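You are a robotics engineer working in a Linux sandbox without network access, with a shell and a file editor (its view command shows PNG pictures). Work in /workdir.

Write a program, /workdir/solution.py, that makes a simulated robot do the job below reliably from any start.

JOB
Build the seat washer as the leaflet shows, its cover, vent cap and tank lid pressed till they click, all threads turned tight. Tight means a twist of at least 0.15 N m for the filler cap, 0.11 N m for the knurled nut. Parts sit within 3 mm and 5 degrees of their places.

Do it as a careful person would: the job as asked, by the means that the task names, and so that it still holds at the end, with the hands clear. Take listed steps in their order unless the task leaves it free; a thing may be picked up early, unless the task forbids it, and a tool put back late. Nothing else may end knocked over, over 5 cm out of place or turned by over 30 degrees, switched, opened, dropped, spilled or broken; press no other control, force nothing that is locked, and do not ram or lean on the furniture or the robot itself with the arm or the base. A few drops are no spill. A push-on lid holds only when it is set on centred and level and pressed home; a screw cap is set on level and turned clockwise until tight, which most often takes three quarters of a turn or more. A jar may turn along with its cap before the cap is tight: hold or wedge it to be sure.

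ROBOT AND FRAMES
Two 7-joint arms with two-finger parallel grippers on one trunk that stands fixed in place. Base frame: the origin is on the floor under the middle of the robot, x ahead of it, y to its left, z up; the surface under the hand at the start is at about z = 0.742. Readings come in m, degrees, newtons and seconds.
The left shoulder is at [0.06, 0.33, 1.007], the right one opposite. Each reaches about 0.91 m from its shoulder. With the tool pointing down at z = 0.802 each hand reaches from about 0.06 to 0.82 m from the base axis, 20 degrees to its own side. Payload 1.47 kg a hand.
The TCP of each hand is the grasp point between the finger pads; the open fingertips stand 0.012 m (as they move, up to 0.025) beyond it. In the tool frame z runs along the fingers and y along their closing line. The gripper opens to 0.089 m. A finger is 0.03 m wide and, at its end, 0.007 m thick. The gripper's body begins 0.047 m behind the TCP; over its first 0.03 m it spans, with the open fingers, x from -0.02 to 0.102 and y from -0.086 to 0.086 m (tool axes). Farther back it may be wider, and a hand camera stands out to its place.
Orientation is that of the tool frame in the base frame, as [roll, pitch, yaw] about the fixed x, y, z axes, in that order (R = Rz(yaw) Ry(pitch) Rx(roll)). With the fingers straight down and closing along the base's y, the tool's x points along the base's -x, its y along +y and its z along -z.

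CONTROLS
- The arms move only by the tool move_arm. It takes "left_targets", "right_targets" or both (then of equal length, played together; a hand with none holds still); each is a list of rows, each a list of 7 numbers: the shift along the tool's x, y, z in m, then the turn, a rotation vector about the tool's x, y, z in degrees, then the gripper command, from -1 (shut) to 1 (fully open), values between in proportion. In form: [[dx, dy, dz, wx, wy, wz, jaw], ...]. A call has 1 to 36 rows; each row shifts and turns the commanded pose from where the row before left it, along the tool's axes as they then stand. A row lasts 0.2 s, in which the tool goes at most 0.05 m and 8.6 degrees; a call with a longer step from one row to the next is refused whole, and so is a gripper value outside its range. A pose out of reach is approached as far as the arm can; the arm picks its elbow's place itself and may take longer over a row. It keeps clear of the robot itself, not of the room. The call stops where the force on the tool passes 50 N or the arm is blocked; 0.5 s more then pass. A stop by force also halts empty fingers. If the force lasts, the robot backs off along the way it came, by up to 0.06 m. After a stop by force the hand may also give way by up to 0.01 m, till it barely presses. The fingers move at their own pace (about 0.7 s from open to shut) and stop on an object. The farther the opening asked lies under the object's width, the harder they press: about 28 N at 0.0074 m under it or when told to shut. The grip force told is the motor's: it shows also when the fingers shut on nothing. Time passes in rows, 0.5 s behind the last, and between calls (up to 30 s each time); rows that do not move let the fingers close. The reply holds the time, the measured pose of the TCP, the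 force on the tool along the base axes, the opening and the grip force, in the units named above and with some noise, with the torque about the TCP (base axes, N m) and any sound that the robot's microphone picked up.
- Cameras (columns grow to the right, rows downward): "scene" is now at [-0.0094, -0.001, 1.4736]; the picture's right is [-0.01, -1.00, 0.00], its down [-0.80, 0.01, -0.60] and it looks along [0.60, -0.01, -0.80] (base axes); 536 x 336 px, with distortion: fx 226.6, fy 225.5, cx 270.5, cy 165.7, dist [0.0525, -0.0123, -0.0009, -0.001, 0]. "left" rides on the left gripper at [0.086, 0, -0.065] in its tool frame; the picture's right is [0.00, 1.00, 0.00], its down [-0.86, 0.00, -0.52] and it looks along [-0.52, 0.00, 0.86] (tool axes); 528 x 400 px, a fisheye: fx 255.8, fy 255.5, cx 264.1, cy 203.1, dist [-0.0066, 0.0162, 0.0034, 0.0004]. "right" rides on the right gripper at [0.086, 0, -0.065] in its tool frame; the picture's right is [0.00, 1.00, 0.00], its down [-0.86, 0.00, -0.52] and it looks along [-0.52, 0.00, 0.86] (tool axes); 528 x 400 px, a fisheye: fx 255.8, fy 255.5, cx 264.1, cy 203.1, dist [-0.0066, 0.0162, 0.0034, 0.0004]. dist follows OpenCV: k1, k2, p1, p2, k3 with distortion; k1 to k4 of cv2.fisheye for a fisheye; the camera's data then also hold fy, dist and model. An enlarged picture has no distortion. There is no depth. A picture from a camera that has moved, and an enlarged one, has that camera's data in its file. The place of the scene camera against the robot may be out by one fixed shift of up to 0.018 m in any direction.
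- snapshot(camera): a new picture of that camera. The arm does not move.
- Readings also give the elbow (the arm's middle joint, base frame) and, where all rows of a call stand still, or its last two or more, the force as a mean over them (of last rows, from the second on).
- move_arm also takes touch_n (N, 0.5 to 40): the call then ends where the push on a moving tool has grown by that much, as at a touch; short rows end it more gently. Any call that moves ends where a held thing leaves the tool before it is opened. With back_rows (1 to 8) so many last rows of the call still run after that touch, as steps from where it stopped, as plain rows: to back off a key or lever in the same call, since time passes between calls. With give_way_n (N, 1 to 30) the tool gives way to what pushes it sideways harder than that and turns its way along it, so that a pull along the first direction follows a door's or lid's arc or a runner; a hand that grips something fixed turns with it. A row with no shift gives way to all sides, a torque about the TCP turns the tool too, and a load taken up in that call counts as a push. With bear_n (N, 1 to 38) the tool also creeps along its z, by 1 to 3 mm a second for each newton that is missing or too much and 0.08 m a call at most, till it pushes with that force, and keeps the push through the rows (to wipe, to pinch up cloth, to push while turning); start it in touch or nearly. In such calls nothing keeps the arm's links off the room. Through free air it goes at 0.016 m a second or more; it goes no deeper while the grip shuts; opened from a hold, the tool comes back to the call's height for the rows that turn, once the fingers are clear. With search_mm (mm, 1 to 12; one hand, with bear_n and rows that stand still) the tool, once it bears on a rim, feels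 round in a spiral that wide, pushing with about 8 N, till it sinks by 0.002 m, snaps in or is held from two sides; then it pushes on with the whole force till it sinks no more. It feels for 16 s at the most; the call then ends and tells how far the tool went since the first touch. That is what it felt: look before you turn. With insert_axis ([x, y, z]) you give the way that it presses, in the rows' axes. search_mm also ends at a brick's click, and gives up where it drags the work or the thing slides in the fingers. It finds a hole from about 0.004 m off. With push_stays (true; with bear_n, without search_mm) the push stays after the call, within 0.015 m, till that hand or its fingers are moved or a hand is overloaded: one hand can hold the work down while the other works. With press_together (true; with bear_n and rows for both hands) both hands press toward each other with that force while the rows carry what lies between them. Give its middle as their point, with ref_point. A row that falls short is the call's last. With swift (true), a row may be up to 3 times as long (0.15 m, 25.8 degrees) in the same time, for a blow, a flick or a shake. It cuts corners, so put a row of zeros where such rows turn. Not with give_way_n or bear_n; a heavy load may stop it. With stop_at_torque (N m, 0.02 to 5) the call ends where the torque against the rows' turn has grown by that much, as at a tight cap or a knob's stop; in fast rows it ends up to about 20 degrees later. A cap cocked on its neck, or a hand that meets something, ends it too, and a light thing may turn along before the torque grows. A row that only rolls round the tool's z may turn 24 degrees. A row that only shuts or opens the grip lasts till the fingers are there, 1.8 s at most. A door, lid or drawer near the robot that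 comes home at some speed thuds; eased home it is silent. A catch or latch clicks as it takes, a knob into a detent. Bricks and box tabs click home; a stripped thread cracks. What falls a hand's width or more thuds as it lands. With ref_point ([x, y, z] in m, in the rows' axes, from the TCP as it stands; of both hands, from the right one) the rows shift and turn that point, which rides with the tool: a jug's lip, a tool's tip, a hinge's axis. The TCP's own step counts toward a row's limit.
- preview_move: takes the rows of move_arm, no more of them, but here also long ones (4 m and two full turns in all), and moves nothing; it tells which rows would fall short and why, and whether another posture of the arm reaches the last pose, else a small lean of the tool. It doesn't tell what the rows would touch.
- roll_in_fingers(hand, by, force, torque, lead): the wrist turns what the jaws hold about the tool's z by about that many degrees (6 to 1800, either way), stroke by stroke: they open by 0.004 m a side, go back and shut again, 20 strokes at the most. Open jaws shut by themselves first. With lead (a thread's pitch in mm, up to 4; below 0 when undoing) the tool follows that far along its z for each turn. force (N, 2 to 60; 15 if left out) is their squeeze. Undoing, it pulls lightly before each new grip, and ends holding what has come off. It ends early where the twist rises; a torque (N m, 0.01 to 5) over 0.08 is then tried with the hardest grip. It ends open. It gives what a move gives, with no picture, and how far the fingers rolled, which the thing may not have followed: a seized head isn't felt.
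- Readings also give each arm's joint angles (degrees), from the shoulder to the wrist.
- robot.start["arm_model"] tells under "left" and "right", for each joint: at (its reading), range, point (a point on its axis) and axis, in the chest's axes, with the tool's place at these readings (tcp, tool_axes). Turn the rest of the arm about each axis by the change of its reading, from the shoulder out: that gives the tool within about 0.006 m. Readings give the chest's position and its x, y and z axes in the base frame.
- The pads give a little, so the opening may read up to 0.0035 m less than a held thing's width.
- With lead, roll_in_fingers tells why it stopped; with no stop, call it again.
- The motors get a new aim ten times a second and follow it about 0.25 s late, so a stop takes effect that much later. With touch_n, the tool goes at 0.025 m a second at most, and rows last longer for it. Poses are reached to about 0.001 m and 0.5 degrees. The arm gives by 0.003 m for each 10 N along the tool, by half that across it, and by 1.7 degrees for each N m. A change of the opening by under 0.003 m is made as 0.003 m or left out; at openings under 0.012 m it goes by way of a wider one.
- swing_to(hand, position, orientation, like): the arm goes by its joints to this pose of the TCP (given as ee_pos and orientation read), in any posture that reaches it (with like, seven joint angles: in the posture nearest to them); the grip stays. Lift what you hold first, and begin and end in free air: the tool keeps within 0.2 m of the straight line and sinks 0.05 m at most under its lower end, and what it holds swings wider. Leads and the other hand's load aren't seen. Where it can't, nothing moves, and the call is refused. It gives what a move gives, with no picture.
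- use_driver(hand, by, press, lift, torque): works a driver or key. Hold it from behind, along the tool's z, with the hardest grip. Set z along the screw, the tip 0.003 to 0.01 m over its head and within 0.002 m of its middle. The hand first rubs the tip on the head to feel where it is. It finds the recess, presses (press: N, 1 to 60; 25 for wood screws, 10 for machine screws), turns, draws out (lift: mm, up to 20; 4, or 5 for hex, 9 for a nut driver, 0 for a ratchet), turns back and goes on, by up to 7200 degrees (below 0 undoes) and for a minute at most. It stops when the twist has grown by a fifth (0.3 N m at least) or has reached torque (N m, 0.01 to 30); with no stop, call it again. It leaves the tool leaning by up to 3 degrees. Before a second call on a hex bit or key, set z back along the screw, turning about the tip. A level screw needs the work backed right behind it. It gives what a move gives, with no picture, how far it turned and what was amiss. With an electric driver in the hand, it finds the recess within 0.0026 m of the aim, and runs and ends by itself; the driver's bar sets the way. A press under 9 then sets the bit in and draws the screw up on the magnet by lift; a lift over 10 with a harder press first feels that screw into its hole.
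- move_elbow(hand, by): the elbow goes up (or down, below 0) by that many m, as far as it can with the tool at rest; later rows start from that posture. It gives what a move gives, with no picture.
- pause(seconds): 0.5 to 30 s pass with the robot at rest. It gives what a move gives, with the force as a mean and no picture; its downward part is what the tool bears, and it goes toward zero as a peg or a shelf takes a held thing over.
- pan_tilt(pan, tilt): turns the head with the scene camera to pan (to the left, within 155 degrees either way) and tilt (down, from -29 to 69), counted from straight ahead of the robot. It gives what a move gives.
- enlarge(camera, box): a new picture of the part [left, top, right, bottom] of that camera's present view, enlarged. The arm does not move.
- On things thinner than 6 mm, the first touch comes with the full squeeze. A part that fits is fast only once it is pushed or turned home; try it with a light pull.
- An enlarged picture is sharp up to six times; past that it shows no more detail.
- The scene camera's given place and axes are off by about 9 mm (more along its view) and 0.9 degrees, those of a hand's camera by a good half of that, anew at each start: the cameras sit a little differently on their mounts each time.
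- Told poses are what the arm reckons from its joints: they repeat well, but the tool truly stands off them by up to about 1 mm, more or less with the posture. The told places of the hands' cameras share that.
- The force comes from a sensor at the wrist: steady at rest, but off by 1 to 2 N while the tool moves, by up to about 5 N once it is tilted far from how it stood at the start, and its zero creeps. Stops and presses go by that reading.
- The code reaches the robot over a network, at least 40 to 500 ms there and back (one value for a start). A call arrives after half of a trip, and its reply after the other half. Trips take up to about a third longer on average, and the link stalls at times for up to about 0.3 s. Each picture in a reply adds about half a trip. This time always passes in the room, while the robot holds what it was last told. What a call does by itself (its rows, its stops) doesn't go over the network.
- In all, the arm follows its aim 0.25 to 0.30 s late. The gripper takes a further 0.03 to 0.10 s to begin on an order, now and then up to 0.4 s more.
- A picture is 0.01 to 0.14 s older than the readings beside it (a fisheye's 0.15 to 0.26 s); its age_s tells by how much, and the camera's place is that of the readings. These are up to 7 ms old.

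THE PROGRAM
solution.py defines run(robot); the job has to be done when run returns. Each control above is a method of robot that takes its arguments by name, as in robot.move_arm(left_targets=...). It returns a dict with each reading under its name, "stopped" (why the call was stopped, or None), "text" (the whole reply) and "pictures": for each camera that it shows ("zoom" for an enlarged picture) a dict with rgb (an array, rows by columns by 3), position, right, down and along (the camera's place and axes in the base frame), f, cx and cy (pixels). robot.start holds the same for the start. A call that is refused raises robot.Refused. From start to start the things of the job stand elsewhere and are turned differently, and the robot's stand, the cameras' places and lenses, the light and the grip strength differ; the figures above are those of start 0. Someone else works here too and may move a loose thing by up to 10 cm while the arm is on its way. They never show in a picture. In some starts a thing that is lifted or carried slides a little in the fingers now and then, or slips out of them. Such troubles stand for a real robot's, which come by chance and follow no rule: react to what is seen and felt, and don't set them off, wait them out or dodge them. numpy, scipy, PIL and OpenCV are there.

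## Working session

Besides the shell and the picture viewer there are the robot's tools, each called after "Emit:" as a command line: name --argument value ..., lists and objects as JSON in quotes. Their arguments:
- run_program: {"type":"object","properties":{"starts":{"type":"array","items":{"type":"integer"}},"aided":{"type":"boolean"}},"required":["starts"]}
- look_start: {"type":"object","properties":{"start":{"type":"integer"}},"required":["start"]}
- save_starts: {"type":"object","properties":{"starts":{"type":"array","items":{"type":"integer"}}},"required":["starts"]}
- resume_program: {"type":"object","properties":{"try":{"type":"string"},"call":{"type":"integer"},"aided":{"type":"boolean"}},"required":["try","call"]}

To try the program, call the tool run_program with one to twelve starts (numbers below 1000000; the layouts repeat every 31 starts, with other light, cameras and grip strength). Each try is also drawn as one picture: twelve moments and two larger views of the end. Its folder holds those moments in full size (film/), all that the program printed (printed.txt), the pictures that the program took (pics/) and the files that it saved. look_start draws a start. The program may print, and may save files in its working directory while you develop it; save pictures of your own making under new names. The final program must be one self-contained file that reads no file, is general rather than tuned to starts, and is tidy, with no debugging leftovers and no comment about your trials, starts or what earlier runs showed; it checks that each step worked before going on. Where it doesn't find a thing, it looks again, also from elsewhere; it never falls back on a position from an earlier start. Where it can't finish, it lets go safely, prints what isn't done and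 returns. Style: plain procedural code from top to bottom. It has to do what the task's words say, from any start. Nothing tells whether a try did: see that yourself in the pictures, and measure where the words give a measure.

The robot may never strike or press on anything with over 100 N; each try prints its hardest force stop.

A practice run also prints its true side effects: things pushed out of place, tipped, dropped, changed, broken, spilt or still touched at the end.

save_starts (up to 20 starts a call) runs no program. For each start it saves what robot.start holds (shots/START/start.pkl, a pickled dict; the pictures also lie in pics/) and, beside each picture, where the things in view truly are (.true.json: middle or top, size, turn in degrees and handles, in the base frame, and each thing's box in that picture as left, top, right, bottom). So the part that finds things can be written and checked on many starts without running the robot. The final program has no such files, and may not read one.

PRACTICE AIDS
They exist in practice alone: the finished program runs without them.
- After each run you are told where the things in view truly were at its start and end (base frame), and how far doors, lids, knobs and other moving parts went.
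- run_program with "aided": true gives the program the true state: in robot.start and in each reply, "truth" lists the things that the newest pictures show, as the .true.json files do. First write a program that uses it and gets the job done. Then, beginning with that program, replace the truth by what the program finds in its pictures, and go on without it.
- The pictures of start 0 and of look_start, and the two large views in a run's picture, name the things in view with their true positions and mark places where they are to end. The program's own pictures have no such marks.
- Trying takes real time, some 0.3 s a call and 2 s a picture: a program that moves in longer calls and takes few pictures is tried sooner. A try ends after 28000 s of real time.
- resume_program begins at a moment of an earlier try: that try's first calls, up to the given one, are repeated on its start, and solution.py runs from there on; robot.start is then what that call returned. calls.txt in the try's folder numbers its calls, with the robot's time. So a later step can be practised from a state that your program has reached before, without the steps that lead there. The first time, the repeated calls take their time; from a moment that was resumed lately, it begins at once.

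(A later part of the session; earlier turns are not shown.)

```bash
cd /workdir; export OMP_NUM_THREADS=1; cp -r src src_043; python3 build.py -; python3 -m py_compile solution.py && echo ok; cat src/g_handling.py src/i_main.py
```

```text
2220 lines
ok
# ---------------------------------------------------------------- handling parts

def place_of(step, like=None):
    """Where a step's part belongs; of the poses that come to the same, the one turned most like another."""
    to_come = [earlier for earlier in STEPS if earlier.name == step.parent and not fitted(earlier.name)]
    pose = (place_of(to_come[0]) if to_come else things[step.parent]["pose"]) @ shift(*step.place)
    if like is None:
        return pose
    spin = bearing((inverse(pose) @ like)[:3, 0])
    return pose @ turn(Z * (180 * np.round(spin / 180) if step.name in OBLONG else spin))


def sight_washer(picture, step):
    """Finds afresh what is built so far, and on it the part that carries a step's part. Returns whether it was seen."""
    base = levelled(things["base"]["pose"])
    relocate("base", raised(base, FLOOR - base[2, 3]))
    for done in STEPS[:STEPS.index(step)]:
        things[done.name]["pose"] = place_of(done, things[done.name]["pose"])
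    (names, washer), base = built(step.name), things["base"]["pose"]
    views, others, slack = [(picture, washer)], bodies(*names), (2, 2, 1, 0.15, 0.15, 0.4)
    _, nudged = sweep([picture], washer, [base], grid(0.7, (X, 2.8), (Y, 2.8)), 0.7, others)
    pose, share, count = refine(views, base, slack, others)
    nudged, nudged_share, _ = refine(views, nudged, slack, others, expected=base)
    if nudged_share > share + 0.04:
        pose, share = nudged, nudged_share
    if share < CLEARLY:
        _, moved = sweep([picture], washer, [base @ turn(Z * yaw) for yaw in np.arange(-3, 3.1, 0.75)],
                         grid(1, (X, 10), (Y, 10)), 1, others)
        moved, moved_share, _ = refine(views, moved, slack, others)
        if moved_share > max(share + 0.15, CLEARLY - 0.05):
            pose, share = moved, moved_share
    if DEBUG: note('   washer', round(share, 2), count, dstr(base, pose), pstr(pose)); _mark2(picture, pose)
    if count < 30 or share < PLAINLY:
        return False
    relocate("base", pose)
    if step.parent != "base":
        sight(picture, step.parent, (0.7, 0.7, 0.2, 0.5, 0.5, 1), CLEARLY - 0.1)
    return True


def sight_loose(picture, name):
    """Finds a loose part exactly. It may stand tilted, or lie the other way round."""
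    before = things[name]["pose"]
    share = sight(picture, name, (3, 3, 0.7, 0.2, 0.2, 3), PLAINLY, loose=True)
    if share < CLEARLY:
        share = sight_askew(picture, name, before, 4, max(share + 0.1, PLAINLY)) or share
    if not share:
        now["lost"] = name
        raise Trouble("it isn't where it was")
    if name == "cover" and lying(before) and turn_end_for_end([picture], (3, 3, 0.7, 0.2, 0.2, 3), (2, 1.5, 1, 0.6), 1.2):
        raise Trouble("it lies the other way round")
    if name == "waste" and rod_votes([picture], things[name]["pose"]) < 0:
        things[name]["pose"] = turned_over(name, things[name]["pose"])
        raise Trouble("it is the other way up")


def pick(plan):
    """Takes a part and returns its pose in the tool's frame."""
    name, hand = plan.name, plan.hand
    ready = plan.start @ plan.hold @ shift(z=-plan.back)
    take_turn(hand)
    swing(hand, at_height(hand, ready, HIGH))
    grip(hand, plan.pinch.width + (SNUG if plan.rescue else LEEWAY))
    if keep_track(wide(hand)):
        raise Trouble("something has been moved")
    top = carry(things[name]["pose"], body(name)[0]["edges"][:, :3])[:, 2].max()
    rise = top + 12 - carry(ready, hand_balls(opening(hand))[:, :3])[:, 2].min()
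    go(hand, at_height(hand, ready, max(OVER_ALL, ready[2, 3] + rise + 10 - FLOOR)))
    now["failed"].append(plan.start @ plan.hold)   # until it has worked
    lower(hand, leaned(hand, raised(ready, rise)))
    now["failed"].pop()
    sight_loose(look(hand, middle_of(name), 280 if name in OBLONG or lying(plan.start) else 200), name)
    grasp = (things[name]["pose"] if plan.rescue else squared(things[name]["pose"], things[name]["kind"])) @ plan.hold
    ready = grasp @ shift(z=-plan.back)
    try:
        lower(hand, raised(ready, min(rise - 3, 40)), ready, grasp)
        take_hold(hand, plan.pinch)
    except Trouble:
        now["failed"].append(grasp)
        raise
    now["held"] = plan._replace(start=things[name]["pose"])
    seen = inverse(tool(hand)) @ things[name]["pose"]
    in_hand = turn(Y * turn_of(seen @ plan.hold)[1]) @ inverse(plan.hold)
    middle = carry(plan.hold, Z * fingertip(plan.pinch.width))
    in_hand[:3, 3] += (carry(seen, middle) - carry(in_hand, middle)) * (1, 0, 1)
    now["in hand"] = in_hand


def held_pose():
    return tool(now["held"].hand) @ now["in hand"]


def tool_for(pose):
    """The pose of the tool that has the held part in this pose."""
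    return pose @ inverse(now["in hand"])


def convey(goal):
    """Carries the held part over whatever stands near its way, and lowers it to the goal."""
    name, hand = now["held"].name, now["held"].hand
    start, end = tool(hand), tool_for(goal)
    track = np.linspace(start[:2, 3], end[:2, 3], 12)
    tops = [carry(pose, model["edges"][:, :3])[:, 2].max() for model, pose in bodies(name)
            if np.linalg.norm(track - pose[:2, 3], axis=1).min() < model["radius"] + 130]
    load = np.vstack([carry(now["in hand"], body(name)[0]["edges"][:, :3]), hand_balls(opening(hand))[:, :3]])
    hangs = max(-(load @ between(hand, start, end, share)[2, :3]).min() for share in (0, 0.25, 0.5, 0.75, 1))
    level = max(max(tops, default=FLOOR) + 20 + max(hangs, 30), start[2, 3] + 30, end[2, 3] + 20)
    go(hand, leaned(hand, raised(start, 30)), step=15, within=ANYWHERE)
    above = leaned(hand, raised(end, level - end[2, 3]))
    go(hand, leaned(hand, raised(start, level - start[2, 3])), above, within=ANYWHERE)
    unwind(hand, above)
    go(hand, end, step=5, touch_n=5)


def see_held(picture):
    """Notes how the held part sits in the fingers now."""
    name = now["held"].name
    share = sight_held(picture, name, now["in hand"])
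    now["in hand"] = inverse(picture["tool"]) @ things[name]["pose"]
    return share


def within_room(pose, rise):
    """Whether the hand can bring the held part down into a pose, as it sits in the fingers."""
    held, poses = now["held"], np.array([tool_for(raised(pose, by)) for by in (0, rise)])
    return spare_reach(held.hand, poses).min() > -1 and room(poses, held.pinch.width, bodies(held.name)).min() > -1


def press(hand, axis, force, rows, **options):
    now["told"][hand] = None
    return call("move_arm", **{hand + "_targets": [row(hand)] * int(np.clip(rows, 6, 36))}, bear_n=force,
                insert_axis=(axis @ tool(hand)[:3, :3]).tolist(), **options)


def let_go(hand, pinch, back=0):
    now["held"] = None
    grip(hand, pinch.width + 8)
    drawn = tool(hand) @ shift(z=-back)
    go(hand, *[drawn] * (back > 0), leaned(hand, raised(drawn, min(pinch.high - pinch.low + 15, 40))), step=12, within=ANYWHERE)


def set_down(pose):
    """Sets the held part down on the table; unless it stands on its foot there, it has to be found afresh."""
    held, kind = now["held"], kind_of(now["held"].name)
    convey(raised(pose, 30))
    see_held(look(held.hand, carry(tool(held.hand), Z * 15), 280))
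    go(held.hand, tool_for(raised(pose, 16 if lying(held.start) else 8)), step=15)
    move(held.hand, tool_for(raised(pose, -8)), step=2, touch_n=2.5)
    things[held.name]["pose"] = right_way_up(kind, pose)
    if lean_of(things[held.name]["pose"]) > 1:
        now["lost"] = held.name
    let_go(held.hand, held.pinch, held.back)


def height_over(seat, pose):
    return (inverse(seat) @ pose)[2, 3]


def ease_in(step, seat):
    """Lowers a soft part, which a push would turn in the fingers, into the mouth of its place.

    Where it meets the rim, it is lifted and tried a little to one side. Returns the seat as the hand felt it, if it did.
    """
    hand = now["held"].hand
    for aside in ((0, 0), (0.9, 0), (-0.9, 0), (0, 1.2), (0, -1.2), (1.8, 0), (-1.8, 0)):
        mouth = shift(*tool(hand)[:3, :2] @ aside * (1, 1, 0)) @ seat
        go(hand, tool_for(mouth @ shift(z=step.entry + 2)))
        move(hand, tool_for(mouth @ shift(z=step.entry - 6)), step=1, rest=1, touch_n=2.5)
        if height_over(seat, held_pose()) < step.entry - 4.5:
            return mouth
    return None


def line_up(step):
    """Looks at the held part and at its place, and returns the pose in which it will sit there."""
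    picture = look(now["held"].hand, carry(place_of(step), Z * (step.entry + 15)), 300)
    things[step.name]["pose"] = held_pose()
    if not sight_washer(picture, step):
        now["lost"] = "base"
        raise Trouble("the base isn't where it was")
    if see_held(picture) < FOUND:
        raise Trouble("it doesn't sit in the fingers as it should")
    seat = place_of(step, held_pose())
    if not within_room(seat, step.entry):
        raise Trouble("it has slid too far in the fingers")
    return seat


def push_in(step, seat, searches):
    """Pushes the held part down into its seat, feeling round for the way in if need be. Returns whether it went in."""
    hand = now["held"].hand
    move(hand, tool_for(seat @ shift(z=step.rest - 3)), step=4, touch_n=3)
    for options in [{}] + [{"search_mm": width} for width in searches]:
        press(hand, -seat[:3, 2], step.push, 6 + (height_over(seat, held_pose()) - step.rest) / 2, **options)
        if not holding(hand, now["held"].pinch):
            raise Trouble("it slipped out of the fingers")
        if height_over(seat, held_pose()) < step.rest + min(4, (step.entry - step.rest) / 2):
            things[step.name]["pose"] = seat @ shift(z=step.rest)
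            return True
    return False


def settle(step, feel):
    """Lines the held part up and lowers it into its place. Returns whether it went in."""
    hand, seat = now["held"].hand, line_up(step)
    if step.name in ("boot", "foam"):
        mouth = ease_in(step, seat)
        went_in = mouth is not None and push_in(step, mouth, [])
    else:
        go(hand, tool_for(seat @ shift(z=step.entry + 2)), step=5, touch_n=5)
        went_in = push_in(step, seat, [feel])
    if not went_in:
        go(hand, tool_for(seat @ shift(z=step.entry + 8)), step=10)
    return went_in


def sits_right(step, highest):
    """Whether a step's part is thought to sit level in its place, no higher over it than that."""
    pose = things[step.name]["pose"]
    off = inverse(place_of(step, pose)) @ pose
    return np.hypot(*off[:2, 3]) < 5 and -5 < off[2, 3] < highest + 3.5 and np.linalg.norm(turn_of(off)) < 5


def sight_seated(picture, step, highest):
    """Finds a part that has been set in its place. Returns the share of its edges that were found."""
    name = step.name
    sight_washer(picture, step)
    seat = place_of(step, things[name]["pose"])
    heights = np.linspace(0, highest, int(highest / 1.5) + 1) if name in now["fast"] else [highest]
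    poses = swivelled(name, seat) if name == "nozzle" else [seat @ shift(z=z) for z in heights]
    things[name]["pose"] = sweep([picture], body(name)[0], poses, grid(0.7, (X, 0.7), (Y, 0.7)), 0.7, bodies(name))[1]
    share = sight(picture, name, (0.7, 0.7, 2, 2, 2, 1), PLAINLY)
    if share < 0.85:
        share = sight_askew(picture, name, seat, min(step.entry, 30), max(share + 0.1, PLAINLY)) or share
    if DEBUG: note('   seated', name, round(share, 2), dstr(seat, things[name]["pose"]))
    return share


def second_look(hand, name):
    """A picture of a part from higher up and farther round it; the hand then comes back."""
    start, middle = aim(hand), middle_of(name)
    higher = leaned(hand, raised(start, 70))
    go(hand, higher, leaned(hand, turn(-Z * np.copysign(60, wrist_roll(hand, start)), middle) @ higher), within=ANYWHERE)
    picture = look(hand, middle, 220)
    go(hand, higher, start, within=ANYWHERE)
    return picture


def check_seated(step, hand, highest):
    """Looks whether a part sits in its place, no higher over it than that. If not, it counts as loose unless it is fast."""
    name = step.name
    share = sight_seated(look(hand, middle_of(name), 300), step, highest)
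    if not (share and sits_right(step, highest)):
        first_share, first_pose = share, things[name]["pose"]
        share = sight_seated(second_look(hand, name), step, highest)
        if first_share > share + 0.15:
            share, things[name]["pose"] = first_share, first_pose
    right = share > 0 and sits_right(step, highest)
    things[name]["fitted"] = right or name in now["fast"]
    if not share:
        now["lost"] = name
    if not right:
        raise Trouble("it doesn't sit right")


def put_on(step):
    """Fetches a step's part and sets it in its place."""
    for _ in range(8):
        plan, final = plan_step(step)
        pick(plan)
        if final:
            break
        set_down(plan.goal)
        if now["lost"]:
            seek(plan.name)
            now["lost"] = None
    else:
        raise Trouble("no hand can get it there")
    convey(place_of(step, plan.goal) @ shift(z=step.entry + 8))
    if not any(settle(step, feel) for feel in (3, 4, 5)):
        raise Trouble("it doesn't go in")
    let_go(plan.hand, plan.pinch)
    check_seated(step, plan.hand, step.rest)
# ---------------------------------------------------------------- the job

def put_back():
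    """Sets the held part down where it came from, or on a free place if it has been stood upright or there is no room."""
    held, others = now["held"], bodies(now["held"].name)
    places = [shift(*place) @ turn(Z * (bearing(held_pose()[:3, 0]) + yaw))
              for place in free_places(held.name, others) for yaw in (0, 45, -45, 90, -90)]
    places.sort(key=lambda pose: costs(held.hand, tool_for(pose)[None], held.pinch.width + 8, others, pose[:3, 3], 30, 25)[0])
    if lying(held.start) or held.start[2, 3] < FLOOR + 8:
        places.insert(0 if lying(held.start) == lying(held_pose()) else len(places), held.start)
    set_down(next((pose for pose in places if within_room(pose, 30)), held.start))


def clear_hands():
    """Puts down what is held and takes both hands up."""
    held = now["held"]
    if held and holding(held.hand, held.pinch):
        put_back()
    elif held:
        things[held.name]["pose"] = shift(*held_pose()[:2, 3], FLOOR)
        now.update(held=None, lost=held.name)
    for hand in sorted(SIDE, key=lambda hand: -tool(hand)[2, 3]):
        if now["reply"][hand + "_grasp_force"] > 0.5:
            grip(hand, opening(hand) + 10)
        withdraw(hand)
        if tool(other(hand))[2, 3] < FLOOR + HIGH - 10:
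            park(hand)


def fit(step):
    """Does one step of the leaflet, starting it afresh when something goes wrong."""
    now.update(step=step.name, failed=[])
    for _ in range(10):
        try:
            clear_hands()
            for name in (now["lost"], None if step.name in things else step.name):
                if name:
                    seek(name)
                if name == step.name:
                    things[name]["fitted"] = name in now["fast"] or sits_right(step, step.rest)
            now["lost"] = None
            if not things[step.name]["fitted"]:
                put_on(step)
            if step.fastening == "click":
                click(step)
            if step.fastening == "thread":
                screw(step)
            return
        except (Trouble, now["robot"].Refused) as trouble:
            print(f"{step.name}: {trouble}")
    raise Impasse(f"the {step.name} can't be fitted")


def check_catches():
    """Presses once more if a catch was heard to come open; the vent passes the push on to the cover."""
    for step in STEPS:
        if step.name in ("vent", "lid") and now["catches"] < len(CLICKS):
            fit(step)
    if now["catches"] < len(CLICKS):
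        raise Impasse("a catch has come open")


def run(robot):
    things.clear()
    now.update(robot=robot, reply=robot.start, mount={}, mat={}, told={},
               asked=dict.fromkeys(SIDE, FULLY_OPEN), step=None, held=None, lost=None, fast=set(), catches=0)
    to_do = [step.name for step in STEPS] + ["the last check"]
    try:
        for hand in SIDE:
            calibrate(hand)
        survey()
        for step in STEPS:
            fit(step)
            to_do.remove(step.name)
        check_catches()
        to_do.clear()
    except (Impasse, Trouble, robot.Refused) as trouble:
        print(f"Giving up: {trouble}.")
    try:
        clear_hands()
        for hand in SIDE:
            park(hand)
    except (Trouble, robot.Refused) as trouble:
        print(f"The hands aren't parked: {trouble}.")
    print("Not done: " + ", ".join(to_do) if to_do else "The seat washer is built.")
```

Emit:
run_program --starts '[132,126,78,82,104,75,49,52,54,57,50,55]'

```text
start 132: the program ran to its end; ended at 1279 s after 542 calls; force stops 0; side effects: none; picture: runs/043_start132/film.png
truly, at the start (base frame, m): washer base middle [0.612, -0.136, 0.766], turned -88.0 degrees; tank seal middle [0.434, -0.034, 0.746], turned 165.0 degrees; tank seal middle [0.424, 0.171, 0.746], turned -108.0 degrees; clean tank middle [0.669, 0.136, 0.799], turned 91.0 degrees; strainer middle [0.444, 0.054, 0.753], turned -62.0 degrees; waste tank middle [0.711, -0.4, 0.79], turned 79.0 degrees; float middle [0.725, -0.156, 0.751], turned 115.0 degrees; motor boot middle [0.494, -0.213, 0.76], turned -100.0 degrees; motor middle [0.49, 0.133, 0.782], turned 23.0 degrees; impeller middle [0.496, -0.131, 0.748], turned -95.0 degrees; foam filter middle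 [0.413, -0.245, 0.751], turned 15.0 degrees; brush nozzle middle [0.645, -0.335, 0.791], turned 0.0 degrees; filler cap middle [0.663, 0.044, 0.754], turned -96.0 degrees; tank lid middle [0.554, -0.416, 0.756], turned 100.0 degrees; knurled nut middle [0.464, -0.322, 0.748], turned -179.0 degrees; motor cover middle [0.365, 0.022, 0.771], turned 88.0 degrees
truly, at the end (base frame, m): washer base middle [0.613, -0.136, 0.766], turned -88.0 degrees; tank seal middle [0.617, -0.23, 0.77], turned -133.0 degrees; tank seal middle [0.609, -0.043, 0.77], turned -149.0 degrees; clean tank middle [0.609, -0.042, 0.832], turned 93.0 degrees; strainer middle [0.609, -0.042, 0.885], turned -73.0 degrees; waste tank middle [0.617, -0.23, 0.823], turned 92.0 degrees; float middle [0.618, -0.23, 0.85], turned 148.0 degrees; motor boot middle [0.613, -0.136, 0.784], turned -108.0 degrees; motor middle [0.613, -0.136, 0.811], turned 49.0 degrees; impeller middle [0.613, -0.136, 0.834], turned -68.0 degrees; foam filter middle [0.613, -0.136, 0.871], turned 17.0 degrees; brush nozzle middle [0.561, -0.138, 0.81], turned 93.0 degrees; filler cap middle [0.609, -0.042, 0.889], turned -60.0 degrees; tank lid middle [0.617, -0.23, 0.878], turned 92.0 degrees; knurled nut middle [0.613, -0.136, 0.846], turned 148.0 degrees; motor cover middle [0.613, -0.136, 0.818], turned -163.0 degrees
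lid: it doesn't sit right
The seat washer is built.

start 126: the program ran to its end; ended at 676 s after 368 calls; force stops 0; side effects: sw cover is still touched; picture: runs/043_start126/film.png
truly, at the start (base frame, m): washer base middle [0.645, -0.09, 0.766], turned -90.0 degrees; tank seal middle [0.753, -0.149, 0.746], turned -122.0 degrees; tank seal middle [0.507, 0.052, 0.746], turned -47.0 degrees; clean tank middle [0.757, 0.236, 0.799], turned 122.0 degrees; strainer middle [0.443, 0.19, 0.753], turned -23.0 degrees; waste tank middle [0.671, -0.373, 0.79], turned 179.0 degrees; float middle [0.451, -0.39, 0.751], turned -82.0 degrees; motor boot middle [0.59, 0.094, 0.76], turned 91.0 degrees; motor middle [0.552, 0.179, 0.782], turned -123.0 degrees; impeller middle [0.768, -0.014, 0.748], turned 71.0 degrees; foam filter middle [0.512, -0.019, 0.751], turned 7.0 degrees; brush nozzle middle [0.528, -0.121, 0.786], turned -141.0 degrees; filler cap middle [0.7, 0.095, 0.754], turned -113.0 degrees; tank lid middle [0.551, -0.292, 0.756], turned -58.0 degrees; knurled nut middle [0.405, -0.227, 0.748], turned -130.0 degrees; motor cover middle [0.776, -0.292, 0.771], turned 54.0 degrees
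truly, at the end (base frame, m): washer base middle [0.645, -0.09, 0.766], turned -90.0 degrees; tank seal middle [0.645, 0.004, 0.77], turned 104.0 degrees; tank seal middle [0.645, -0.184, 0.77], turned -74.0 degrees; clean tank middle [0.757, 0.236, 0.799], turned 122.0 degrees; strainer middle [0.443, 0.19, 0.753], turned -23.0 degrees; waste tank middle [0.671, -0.373, 0.79], turned 179.0 degrees; float middle [0.451, -0.39, 0.751], turned -82.0 degrees; motor boot middle [0.645, -0.09, 0.784], turned -11.0 degrees; motor middle [0.644, -0.089, 0.811], turned -136.0 degrees; impeller middle [0.644, -0.089, 0.834], turned 85.0 degrees; foam filter middle [0.512, -0.019, 0.751], turned 7.0 degrees; brush nozzle middle [0.528, -0.121, 0.786], turned -141.0 degrees; filler cap middle [0.7, 0.095, 0.754], turned -113.0 degrees; tank lid middle [0.551, -0.292, 0.756], turned -58.0 degrees; knurled nut middle [0.644, -0.089, 0.846], turned -122.0 degrees; motor cover middle [0.429, 0.044, 0.904], turned -120.0 degrees
cover: the arm can't reach there
cover: the arm can't reach there
cover: the arm can't reach there
cover: the arm can't reach there
cover: the arm can't reach there
cover: the arm can't reach there
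cover: the arm can't reach there
cover: the arm can't reach there
cover: the arm can't reach there
cover: the arm can't reach there
Giving up: the cover can't be fitted.
The hands aren't parked: the arm can't reach there.
Not done: cover, foam, vent, clean, strainer, cap, waste, float, lid, nozzle, the last check

start 78: the program ran to its end; ended at 1129 s after 568 calls; force stops 0; side effects: none; picture: runs/043_start78/film.png
truly, at the start (base frame, m): washer base middle [0.648, -0.153, 0.766], turned -86.0 degrees; tank seal middle [0.424, -0.136, 0.746], turned -85.0 degrees; tank seal middle [0.806, 0.061, 0.746], turned -159.0 degrees; clean tank middle [0.684, 0.099, 0.799], turned -35.0 degrees; strainer middle [0.776, 0.172, 0.753], turned 86.0 degrees; waste tank middle [0.806, -0.432, 0.79], turned 79.0 degrees; float middle [0.498, -0.163, 0.751], turned -98.0 degrees; motor boot middle [0.523, 0.186, 0.76], turned 45.0 degrees; motor middle [0.769, -0.013, 0.782], turned 54.0 degrees; impeller middle [0.467, -0.032, 0.748], turned -108.0 degrees; foam filter middle [0.482, -0.246, 0.751], turned 87.0 degrees; brush nozzle middle [0.715, -0.363, 0.786], turned -2.0 degrees; filler cap middle [0.555, 0.068, 0.754], turned 85.0 degrees; tank lid middle [0.611, -0.449, 0.756], turned 17.0 degrees; knurled nut middle [0.513, -0.089, 0.748], turned -177.0 degrees; motor cover middle [0.705, -0.451, 0.771], turned -86.0 degrees
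truly, at the end (base frame, m): washer base middle [0.648, -0.153, 0.766], turned -86.0 degrees; tank seal middle [0.641, -0.059, 0.77], turned -52.0 degrees; clean tank middle [0.641, -0.059, 0.832], turned -85.0 degrees; strainer middle [0.642, -0.059, 0.885], turned 110.0 degrees; waste tank middle [0.656, -0.247, 0.823], turned 94.0 degrees; float middle [0.656, -0.246, 0.85], turned -64.0 degrees; motor boot middle [0.649, -0.153, 0.784], turned 133.0 degrees; motor middle [0.649, -0.153, 0.811], turned 38.0 degrees; impeller middle [0.649, -0.153, 0.834], turned -66.0 degrees; foam filter middle [0.649, -0.153, 0.871], turned 60.0 degrees; brush nozzle middle [0.597, -0.157, 0.81], turned 94.0 degrees; filler cap middle [0.641, -0.059, 0.889], turned 50.0 degrees; tank lid middle [0.656, -0.247, 0.878], turned -86.0 degrees; knurled nut middle [0.649, -0.153, 0.846], turned 141.0 degrees; motor cover middle [0.648, -0.153, 0.818], turned -115.0 degrees; vent cap middle [0.648, -0.153, 0.874], turned 156.0 degrees
clean: it isn't where it was
The seat washer is built.

start 82: the program ran to its end; ended at 1175 s after 592 calls; force stops 0; side effects: none; picture: runs/043_start82/film.png
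truly, at the start (base frame, m): washer base middle [0.695, -0.09, 0.766], turned -90.0 degrees; tank seal middle [0.58, -0.037, 0.746], turned 7.0 degrees; tank seal middle [0.504, 0.066, 0.746], turned 28.0 degrees; clean tank middle [0.645, 0.237, 0.799], turned -9.0 degrees; strainer middle [0.718, 0.108, 0.753], turned -74.0 degrees; waste tank middle [0.746, -0.406, 0.79], turned 133.0 degrees; float middle [0.585, -0.381, 0.751], turned -37.0 degrees; motor boot middle [0.658, 0.116, 0.76], turned -169.0 degrees; motor middle [0.485, 0.134, 0.782], turned 2.0 degrees; impeller middle [0.544, -0.182, 0.748], turned 176.0 degrees; foam filter middle [0.507, -0.111, 0.751], turned -115.0 degrees; brush nozzle middle [0.811, 0.009, 0.786], turned 104.0 degrees; filler cap middle [0.552, 0.142, 0.754], turned -60.0 degrees; tank lid middle [0.849, -0.386, 0.756], turned 175.0 degrees; knurled nut middle [0.493, -0.324, 0.748], turned 173.0 degrees; motor cover middle [0.622, -0.284, 0.771], turned 114.0 degrees
truly, at the end (base frame, m): washer base middle [0.695, -0.09, 0.766], turned -90.0 degrees; tank seal middle [0.695, 0.005, 0.77], turned -53.0 degrees; tank seal middle [0.695, -0.183, 0.77], turned 29.0 degrees; clean tank middle [0.695, 0.004, 0.832], turned 91.0 degrees; strainer middle [0.695, 0.004, 0.885], turned -59.0 degrees; waste tank middle [0.696, -0.183, 0.823], turned 90.0 degrees; float middle [0.696, -0.182, 0.85], turned -8.0 degrees; motor boot middle [0.695, -0.09, 0.784], turned 138.0 degrees; motor middle [0.694, -0.09, 0.811], turned -4.0 degrees; impeller middle [0.695, -0.09, 0.834], turned 96.0 degrees; foam filter middle [0.695, -0.089, 0.871], turned -131.0 degrees; brush nozzle middle [0.643, -0.09, 0.81], turned 90.0 degrees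; filler cap middle [0.695, 0.004, 0.889], turned -84.0 degrees; tank lid middle [0.696, -0.183, 0.878], turned -90.0 degrees; knurled nut middle [0.694, -0.09, 0.846], turned -127.0 degrees; motor cover middle [0.695, -0.09, 0.818], turned -180.0 degrees
second seal: it isn't where it was
cover: the base isn't where it was
The seat washer is built.

start 104: the program ran to its end; ended at 1148 s after 553 calls; force stops 0; side effects: none; picture: runs/043_start104/film.png
truly, at the start (base frame, m): washer base middle [0.648, 0.03, 0.766], turned -89.0 degrees; tank seal middle [0.768, 0.115, 0.746], turned -62.0 degrees; tank seal middle [0.441, 0.251, 0.746], turned 180.0 degrees; clean tank middle [0.732, 0.243, 0.799], turned -97.0 degrees; strainer middle [0.67, 0.331, 0.753], turned 131.0 degrees; waste tank middle [0.739, -0.266, 0.79], turned -37.0 degrees; float middle [0.436, -0.077, 0.751], turned -70.0 degrees; motor boot middle [0.603, 0.245, 0.76], turned -111.0 degrees; motor middle [0.431, 0.303, 0.782], turned -105.0 degrees; impeller middle [0.522, 0.084, 0.748], turned 130.0 degrees; foam filter middle [0.517, -0.214, 0.751], turned -99.0 degrees; brush nozzle middle [0.439, -0.138, 0.786], turned -140.0 degrees; filler cap middle [0.52, 0.163, 0.754], turned -160.0 degrees; tank lid middle [0.561, -0.326, 0.756], turned 101.0 degrees; knurled nut middle [0.514, -0.066, 0.748], turned -167.0 degrees; motor cover middle [0.424, 0.14, 0.771], turned -108.0 degrees
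truly, at the end (base frame, m): washer base middle [0.648, 0.03, 0.766], turned -89.0 degrees; tank seal middle [0.65, -0.064, 0.77], turned 35.0 degrees; tank seal middle [0.647, 0.124, 0.77], turned -163.0 degrees; clean tank middle [0.647, 0.124, 0.832], turned -89.0 degrees; strainer middle [0.648, 0.124, 0.885], turned 178.0 degrees; waste tank middle [0.649, -0.064, 0.823], turned -90.0 degrees; float middle [0.65, -0.064, 0.85], turned -56.0 degrees; motor boot middle [0.648, 0.029, 0.784], turned -157.0 degrees; motor middle [0.648, 0.029, 0.811], turned 1.0 degrees; impeller middle [0.649, 0.028, 0.834], turned -131.0 degrees; foam filter middle [0.649, 0.03, 0.871], turned -52.0 degrees; brush nozzle middle [0.596, 0.029, 0.81], turned 90.0 degrees; filler cap middle [0.647, 0.124, 0.889], turned 146.0 degrees; tank lid middle [0.649, -0.064, 0.878], turned 91.0 degrees; knurled nut middle [0.649, 0.029, 0.846], turned -130.0 degrees; motor cover middle [0.648, 0.03, 0.818], turned 151.0 degrees
boot: it isn't where it was
The seat washer is built.

start 75: the program ran to its end; ended at 1093 s after 551 calls; force stops 0; side effects: none; picture: runs/043_start75/film.png
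truly, at the start (base frame, m): washer base middle [0.695, -0.09, 0.766], turned -90.0 degrees; tank seal middle [0.602, 0.094, 0.746], turned -88.0 degrees; clean tank middle [0.683, 0.143, 0.799], turned 84.0 degrees; strainer middle [0.781, 0.083, 0.753], turned -144.0 degrees; waste tank middle [0.7, -0.379, 0.79], turned 2.0 degrees; float middle [0.657, -0.278, 0.751], turned -162.0 degrees; motor boot middle [0.533, 0.014, 0.76], turned -131.0 degrees; motor middle [0.49, -0.089, 0.782], turned 127.0 degrees; impeller middle [0.498, 0.089, 0.748], turned -88.0 degrees; foam filter middle [0.583, -0.316, 0.751], turned -98.0 degrees; brush nozzle middle [0.775, -0.343, 0.786], turned -114.0 degrees; filler cap middle [0.519, 0.18, 0.754], turned 22.0 degrees; tank lid middle [0.592, -0.41, 0.756], turned -55.0 degrees; knurled nut middle [0.812, -0.059, 0.748], turned 99.0 degrees; motor cover middle [0.573, -0.198, 0.771], turned 98.0 degrees; vent cap middle [0.48, -0.275, 0.753], turned 48.0 degrees
truly, at the end (base frame, m): washer base middle [0.695, -0.09, 0.766], turned -90.0 degrees; tank seal middle [0.695, -0.184, 0.77], turned -118.0 degrees; clean tank middle [0.696, 0.004, 0.832], turned 91.0 degrees; strainer middle [0.696, 0.004, 0.885], turned -113.0 degrees; waste tank middle [0.695, -0.184, 0.823], turned -90.0 degrees; float middle [0.695, -0.183, 0.85], turned -13.0 degrees; motor boot middle [0.696, -0.089, 0.784], turned 125.0 degrees; motor middle [0.696, -0.09, 0.811], turned 26.0 degrees; impeller middle [0.696, -0.09, 0.834], turned 166.0 degrees; foam filter middle [0.695, -0.089, 0.871], turned -22.0 degrees; brush nozzle middle [0.644, -0.089, 0.81], turned -90.0 degrees; filler cap middle [0.696, 0.004, 0.889], turned -166.0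 degrees; tank lid middle [0.695, -0.184, 0.879], turned -90.0 degrees; motor cover middle [0.695, -0.09, 0.818], turned -150.0 degrees; vent cap middle [0.695, -0.09, 0.874], turned 63.0 degrees; dip tube middle [0.55, -0.5, 0.814], turned -90.0 degrees
The seat washer is built.

start 49: the program ran to its end; ended at 1228 s after 618 calls; force stops 0; side effects: none; picture: runs/043_start49/film.png
truly, at the start (base frame, m): washer base middle [0.698, -0.021, 0.766], turned -91.0 degrees; tank seal middle [0.728, 0.153, 0.746], turned 142.0 degrees; tank seal middle [0.459, 0.13, 0.746], turned -177.0 degrees; clean tank middle [0.754, 0.273, 0.799], turned 139.0 degrees; strainer middle [0.5, 0.071, 0.753], turned -150.0 degrees; waste tank middle [0.835, -0.349, 0.79], turned -124.0 degrees; float middle [0.536, -0.317, 0.751], turned 52.0 degrees; motor boot middle [0.635, 0.185, 0.76], turned 166.0 degrees; motor middle [0.552, 0.197, 0.782], turned 138.0 degrees; impeller middle [0.476, -0.047, 0.748], turned 88.0 degrees; foam filter middle [0.579, 0.063, 0.751], turned -8.0 degrees; brush nozzle middle [0.793, -0.207, 0.786], turned -79.0 degrees; filler cap middle [0.694, -0.212, 0.754], turned -125.0 degrees; tank lid middle [0.71, -0.305, 0.756], turned 93.0 degrees; knurled nut middle [0.808, 0.146, 0.748], turned -4.0 degrees; motor cover middle [0.537, -0.128, 0.771], turned -11.0 degrees
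truly, at the end (base frame, m): washer base middle [0.698, -0.021, 0.766], turned -91.0 degrees; tank seal middle [0.697, -0.115, 0.77], turned -175.0 degrees; tank seal middle [0.699, 0.073, 0.77], turned -176.0 degrees; clean tank middle [0.7, 0.073, 0.832], turned -90.0 degrees; strainer middle [0.7, 0.073, 0.885], turned -132.0 degrees; waste tank middle [0.698, -0.116, 0.823], turned -91.0 degrees; float middle [0.698, -0.115, 0.85], turned 97.0 degrees; motor boot middle [0.698, -0.021, 0.784], turned 89.0 degrees; motor middle [0.699, -0.02, 0.811], turned 66.0 degrees; impeller middle [0.699, -0.02, 0.834], turned 3.0 degrees; foam filter middle [0.698, -0.021, 0.871], turned 19.0 degrees; brush nozzle middle [0.646, -0.02, 0.81], turned -91.0 degrees; filler cap middle [0.7, 0.073, 0.889], turned -121.0 degrees; tank lid middle [0.698, -0.116, 0.878], turned 89.0 degrees; knurled nut middle [0.699, -0.02, 0.846], turned -83.0 degrees; motor cover middle [0.698, -0.021, 0.818], turned -165.0 degrees
cover: the base isn't where it was
The seat washer is built.

start 52: the program ran to its end; ended at 1321 s after 628 calls; force stops 0; side effects: none; picture: runs/043_start52/film.png
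truly, at the start (base frame, m): washer base middle [0.595, -0.09, 0.766], turned -90.0 degrees; tank seal middle [0.644, 0.077, 0.746], turned -6.0 degrees; tank seal middle [0.575, 0.125, 0.746], turned -110.0 degrees; clean tank middle [0.544, 0.224, 0.799], turned 0.0 degrees; strainer middle [0.455, -0.013, 0.753], turned -31.0 degrees; waste tank middle [0.688, -0.346, 0.79], turned 40.0 degrees; float middle [0.374, -0.133, 0.751], turned -9.0 degrees; motor boot middle [0.662, 0.172, 0.76], turned -128.0 degrees; motor middle [0.436, 0.17, 0.782], turned 174.0 degrees; impeller middle [0.403, 0.066, 0.748], turned -73.0 degrees; foam filter middle [0.436, -0.251, 0.751], turned 154.0 degrees; brush nozzle middle [0.712, 0.018, 0.786], turned 22.0 degrees; filler cap middle [0.393, -0.037, 0.754], turned 11.0 degrees; tank lid middle [0.567, -0.382, 0.756], turned -165.0 degrees; knurled nut middle [0.515, -0.282, 0.748], turned 11.0 degrees; motor cover middle [0.456, -0.151, 0.771], turned 77.0 degrees
truly, at the end (base frame, m): washer base middle [0.596, -0.09, 0.766], turned -90.0 degrees; tank seal middle [0.596, -0.184, 0.77], turned -52.0 degrees; tank seal middle [0.595, 0.004, 0.77], turned -112.0 degrees; clean tank middle [0.596, 0.004, 0.832], turned 91.0 degrees; strainer middle [0.596, 0.005, 0.885], turned -60.0 degrees; waste tank middle [0.596, -0.184, 0.823], turned 90.0 degrees; float middle [0.597, -0.183, 0.85], turned 51.0 degrees; motor boot middle [0.596, -0.09, 0.784], turned 105.0 degrees; motor middle [0.596, -0.09, 0.811], turned -84.0 degrees; impeller middle [0.596, -0.09, 0.834], turned -58.0 degrees; foam filter middle [0.596, -0.09, 0.871], turned -178.0 degrees; brush nozzle middle [0.544, -0.09, 0.81], turned -90.0 degrees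; filler cap middle [0.596, 0.004, 0.889], turned -14.0 degrees; tank lid middle [0.596, -0.184, 0.878], turned 90.0 degrees; knurled nut middle [0.596, -0.09, 0.846], turned 0.0 degrees; motor cover middle [0.596, -0.09, 0.818], turned -138.0 degrees
boot: it has slid too far in the fingers
boot: it slipped out of the fingers
cover: it slipped out of the fingers
vent: it isn't where it was
The seat washer is built.

start 54: the program ran to its end; ended at 1240 s after 607 calls; force stops 0; side effects: none; picture: runs/043_start54/film.png
truly, at the start (base frame, m): washer base middle [0.67, -0.111, 0.766], turned -177.0 degrees; tank seal middle [0.594, 0.267, 0.746], turned 22.0 degrees; tank seal middle [0.641, 0.238, 0.746], turned -165.0 degrees; clean tank middle [0.74, 0.234, 0.799], turned -137.0 degrees; strainer middle [0.746, 0.121, 0.753], turned 84.0 degrees; waste tank middle [0.762, -0.344, 0.79], turned 171.0 degrees; float middle [0.701, -0.23, 0.751], turned 149.0 degrees; motor boot middle [0.532, 0.157, 0.76], turned 83.0 degrees; motor middle [0.662, 0.007, 0.782], turned 157.0 degrees; impeller middle [0.509, 0.262, 0.748], turned -8.0 degrees; foam filter middle [0.486, -0.174, 0.751], turned 89.0 degrees; brush nozzle middle [0.488, -0.081, 0.786], turned -167.0 degrees; filler cap middle [0.752, 0.017, 0.754], turned 129.0 degrees; tank lid middle [0.602, -0.288, 0.756], turned -110.0 degrees; knurled nut middle [0.624, 0.136, 0.748], turned -124.0 degrees; motor cover middle [0.542, 0.049, 0.771], turned 150.0 degrees
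truly, at the end (base frame, m): washer base middle [0.671, -0.11, 0.766], turned -177.0 degrees; tank seal middle [0.577, -0.115, 0.77], turned 38.0 degrees; tank seal middle [0.764, -0.106, 0.77], turned 85.0 degrees; clean tank middle [0.765, -0.106, 0.832], turned -177.0 degrees; strainer middle [0.765, -0.105, 0.885], turned 83.0 degrees; waste tank middle [0.577, -0.114, 0.823], turned -177.0 degrees; float middle [0.578, -0.114, 0.85], turned 165.0 degrees; motor boot middle [0.671, -0.111, 0.784], turned 25.0 degrees; motor middle [0.672, -0.111, 0.811], turned 153.0 degrees; impeller middle [0.672, -0.11, 0.834], turned 33.0 degrees; foam filter middle [0.671, -0.11, 0.871], turned 139.0 degrees; brush nozzle middle [0.668, -0.058, 0.81], turned 2.0 degrees; filler cap middle [0.765, -0.106, 0.889], turned 89.0 degrees; tank lid middle [0.577, -0.114, 0.878], turned 3.0 degrees; knurled nut middle [0.672, -0.111, 0.846], turned -125.0 degrees; motor cover middle [0.671, -0.11, 0.818], turned -163.0 degrees
strainer: it slipped out of the fingers
The seat washer is built.

start 57: the program ran to its end; ended at 1374 s after 587 calls; force stops 0; side effects: none; picture: runs/043_start57/film.png
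truly, at the start (base frame, m): washer base middle [0.645, -0.14, 0.766], turned -90.0 degrees; tank seal middle [0.684, 0.095, 0.746], turned 70.0 degrees; tank seal middle [0.773, 0.034, 0.746], turned 88.0 degrees; clean tank middle [0.782, 0.138, 0.799], turned 116.0 degrees; strainer middle [0.597, 0.1, 0.753], turned 176.0 degrees; waste tank middle [0.724, -0.377, 0.79], turned 121.0 degrees; float middle [0.517, -0.173, 0.751], turned 94.0 degrees; motor boot middle [0.522, 0.071, 0.76], turned 22.0 degrees; motor middle [0.535, -0.105, 0.782], turned -93.0 degrees; impeller middle [0.525, -0.027, 0.748], turned -88.0 degrees; foam filter middle [0.452, -0.153, 0.751], turned -108.0 degrees; brush nozzle middle [0.758, -0.167, 0.786], turned 55.0 degrees; filler cap middle [0.471, 0.155, 0.754], turned -101.0 degrees; tank lid middle [0.584, -0.457, 0.756], turned -89.0 degrees; knurled nut middle [0.627, -0.351, 0.748], turned 74.0 degrees; motor cover middle [0.55, -0.341, 0.771], turned -107.0 degrees
truly, at the end (base frame, m): washer base middle [0.646, -0.14, 0.766], turned -90.0 degrees; tank seal middle [0.645, -0.234, 0.77], turned -167.0 degrees; tank seal middle [0.645, -0.046, 0.77], turned 157.0 degrees; clean tank middle [0.646, -0.046, 0.832], turned 91.0 degrees; strainer middle [0.646, -0.046, 0.885], turned 161.0 degrees; waste tank middle [0.645, -0.233, 0.823], turned 90.0 degrees; float middle [0.645, -0.233, 0.85], turned 138.0 degrees; motor boot middle [0.646, -0.14, 0.784], turned -16.0 degrees; motor middle [0.646, -0.14, 0.811], turned -36.0 degrees; impeller middle [0.646, -0.14, 0.834], turned -28.0 degrees; foam filter middle [0.646, -0.14, 0.871], turned -79.0 degrees; brush nozzle middle [0.594, -0.14, 0.81], turned 90.0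 degrees; filler cap middle [0.646, -0.046, 0.889], turned -20.0 degrees; tank lid middle [0.645, -0.233, 0.878], turned -90.0 degrees; knurled nut middle [0.646, -0.14, 0.846], turned -16.0 degrees; motor cover middle [0.646, -0.14, 0.818], turned -165.0 degrees
first seal: it slipped out of the fingers
lid: it doesn't click
The seat washer is built.

start 50: the program ran to its end; ended at 1148 s after 562 calls; force stops 0; side effects: none; picture: runs/043_start50/film.png
truly, at the start (base frame, m): washer base middle [0.648, -0.024, 0.766], turned -92.0 degrees; tank seal middle [0.553, 0.154, 0.746], turned -164.0 degrees; tank seal middle [0.508, 0.259, 0.746], turned 132.0 degrees; clean tank middle [0.74, 0.275, 0.799], turned -132.0 degrees; strainer middle [0.466, -0.008, 0.753], turned 67.0 degrees; waste tank middle [0.731, -0.345, 0.79], turned -65.0 degrees; float middle [0.524, -0.374, 0.751], turned 144.0 degrees; motor boot middle [0.531, 0.073, 0.76], turned 87.0 degrees; motor middle [0.732, 0.159, 0.782], turned -2.0 degrees; impeller middle [0.604, -0.21, 0.748], turned 150.0 degrees; foam filter middle [0.464, -0.179, 0.751], turned 106.0 degrees; brush nozzle middle [0.761, -0.193, 0.786], turned 119.0 degrees; filler cap middle [0.769, 0.092, 0.754], turned -121.0 degrees; tank lid middle [0.618, -0.339, 0.756], turned -6.0 degrees; knurled nut middle [0.437, 0.223, 0.748], turned -75.0 degrees; motor cover middle [0.472, -0.093, 0.771], turned 172.0 degrees
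truly, at the end (base frame, m): washer base middle [0.649, -0.024, 0.766], turned -92.0 degrees; tank seal middle [0.645, -0.117, 0.77], turned 135.0 degrees; tank seal middle [0.652, 0.07, 0.77], turned 147.0 degrees; clean tank middle [0.653, 0.07, 0.832], turned -91.0 degrees; strainer middle [0.653, 0.07, 0.885], turned 95.0 degrees; waste tank middle [0.646, -0.118, 0.823], turned -92.0 degrees; float middle [0.646, -0.118, 0.85], turned 171.0 degrees; motor boot middle [0.649, -0.024, 0.784], turned 90.0 degrees; motor middle [0.649, -0.024, 0.811], turned 36.0 degrees; impeller middle [0.649, -0.023, 0.834], turned 116.0 degrees; foam filter middle [0.649, -0.024, 0.871], turned 119.0 degrees; brush nozzle middle [0.597, -0.022, 0.81], turned 88.0 degrees; filler cap middle [0.653, 0.07, 0.889], turned -120.0 degrees; tank lid middle [0.646, -0.118, 0.878], turned -92.0 degrees; knurled nut middle [0.649, -0.024, 0.846], turned -105.0 degrees; motor cover middle [0.649, -0.024, 0.818], turned 132.0 degrees
clean: it slipped out of the fingers
The seat washer is built.

start 55: the program ran to its end; ended at 1085 s after 512 calls; force stops 0; side effects: none; picture: runs/043_start55/film.png
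truly, at the start (base frame, m): washer base middle [0.626, -0.041, 0.766], turned -90.0 degrees; tank seal middle [0.529, 0.29, 0.746], turned 71.0 degrees; tank seal middle [0.674, 0.143, 0.746], turned 164.0 degrees; clean tank middle [0.712, 0.298, 0.799], turned 180.0 degrees; strainer middle [0.745, 0.135, 0.753], turned -122.0 degrees; waste tank middle [0.757, -0.343, 0.79], turned 29.0 degrees; float middle [0.431, -0.23, 0.751], turned 146.0 degrees; motor boot middle [0.461, 0.16, 0.76], turned 146.0 degrees; motor middle [0.742, 0.068, 0.782], turned -46.0 degrees; impeller middle [0.433, 0.029, 0.748], turned -49.0 degrees; foam filter middle [0.749, -0.153, 0.751], turned -133.0 degrees; brush nozzle middle [0.485, -0.259, 0.786], turned 74.0 degrees; filler cap middle [0.6, 0.164, 0.754], turned -59.0 degrees; tank lid middle [0.584, -0.263, 0.756], turned 148.0 degrees; knurled nut middle [0.541, 0.157, 0.748], turned 21.0 degrees; motor cover middle [0.447, -0.139, 0.771], turned 30.0 degrees
truly, at the end (base frame, m): washer base middle [0.627, -0.041, 0.766], turned -90.0 degrees; tank seal middle [0.627, 0.053, 0.77], turned 71.0 degrees; tank seal middle [0.626, -0.135, 0.77], turned 164.0 degrees; clean tank middle [0.627, 0.053, 0.832], turned -89.0 degrees; strainer middle [0.627, 0.053, 0.885], turned -78.0 degrees; waste tank middle [0.627, -0.135, 0.823], turned 90.0 degrees; float middle [0.627, -0.135, 0.85], turned 102.0 degrees; motor boot middle [0.627, -0.041, 0.784], turned 127.0 degrees; motor middle [0.627, -0.04, 0.811], turned 9.0 degrees; impeller middle [0.627, -0.04, 0.834], turned -53.0 degrees; foam filter middle [0.626, -0.04, 0.871], turned 49.0 degrees; brush nozzle middle [0.575, -0.041, 0.81], turned -91.0 degrees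; filler cap middle [0.627, 0.053, 0.889], turned -159.0 degrees; tank lid middle [0.626, -0.135, 0.88], turned -90.0 degrees; knurled nut middle [0.627, -0.04, 0.846], turned -22.0 degrees; motor cover middle [0.627, -0.041, 0.818], turned -150.0 degrees
The seat washer is built.
```

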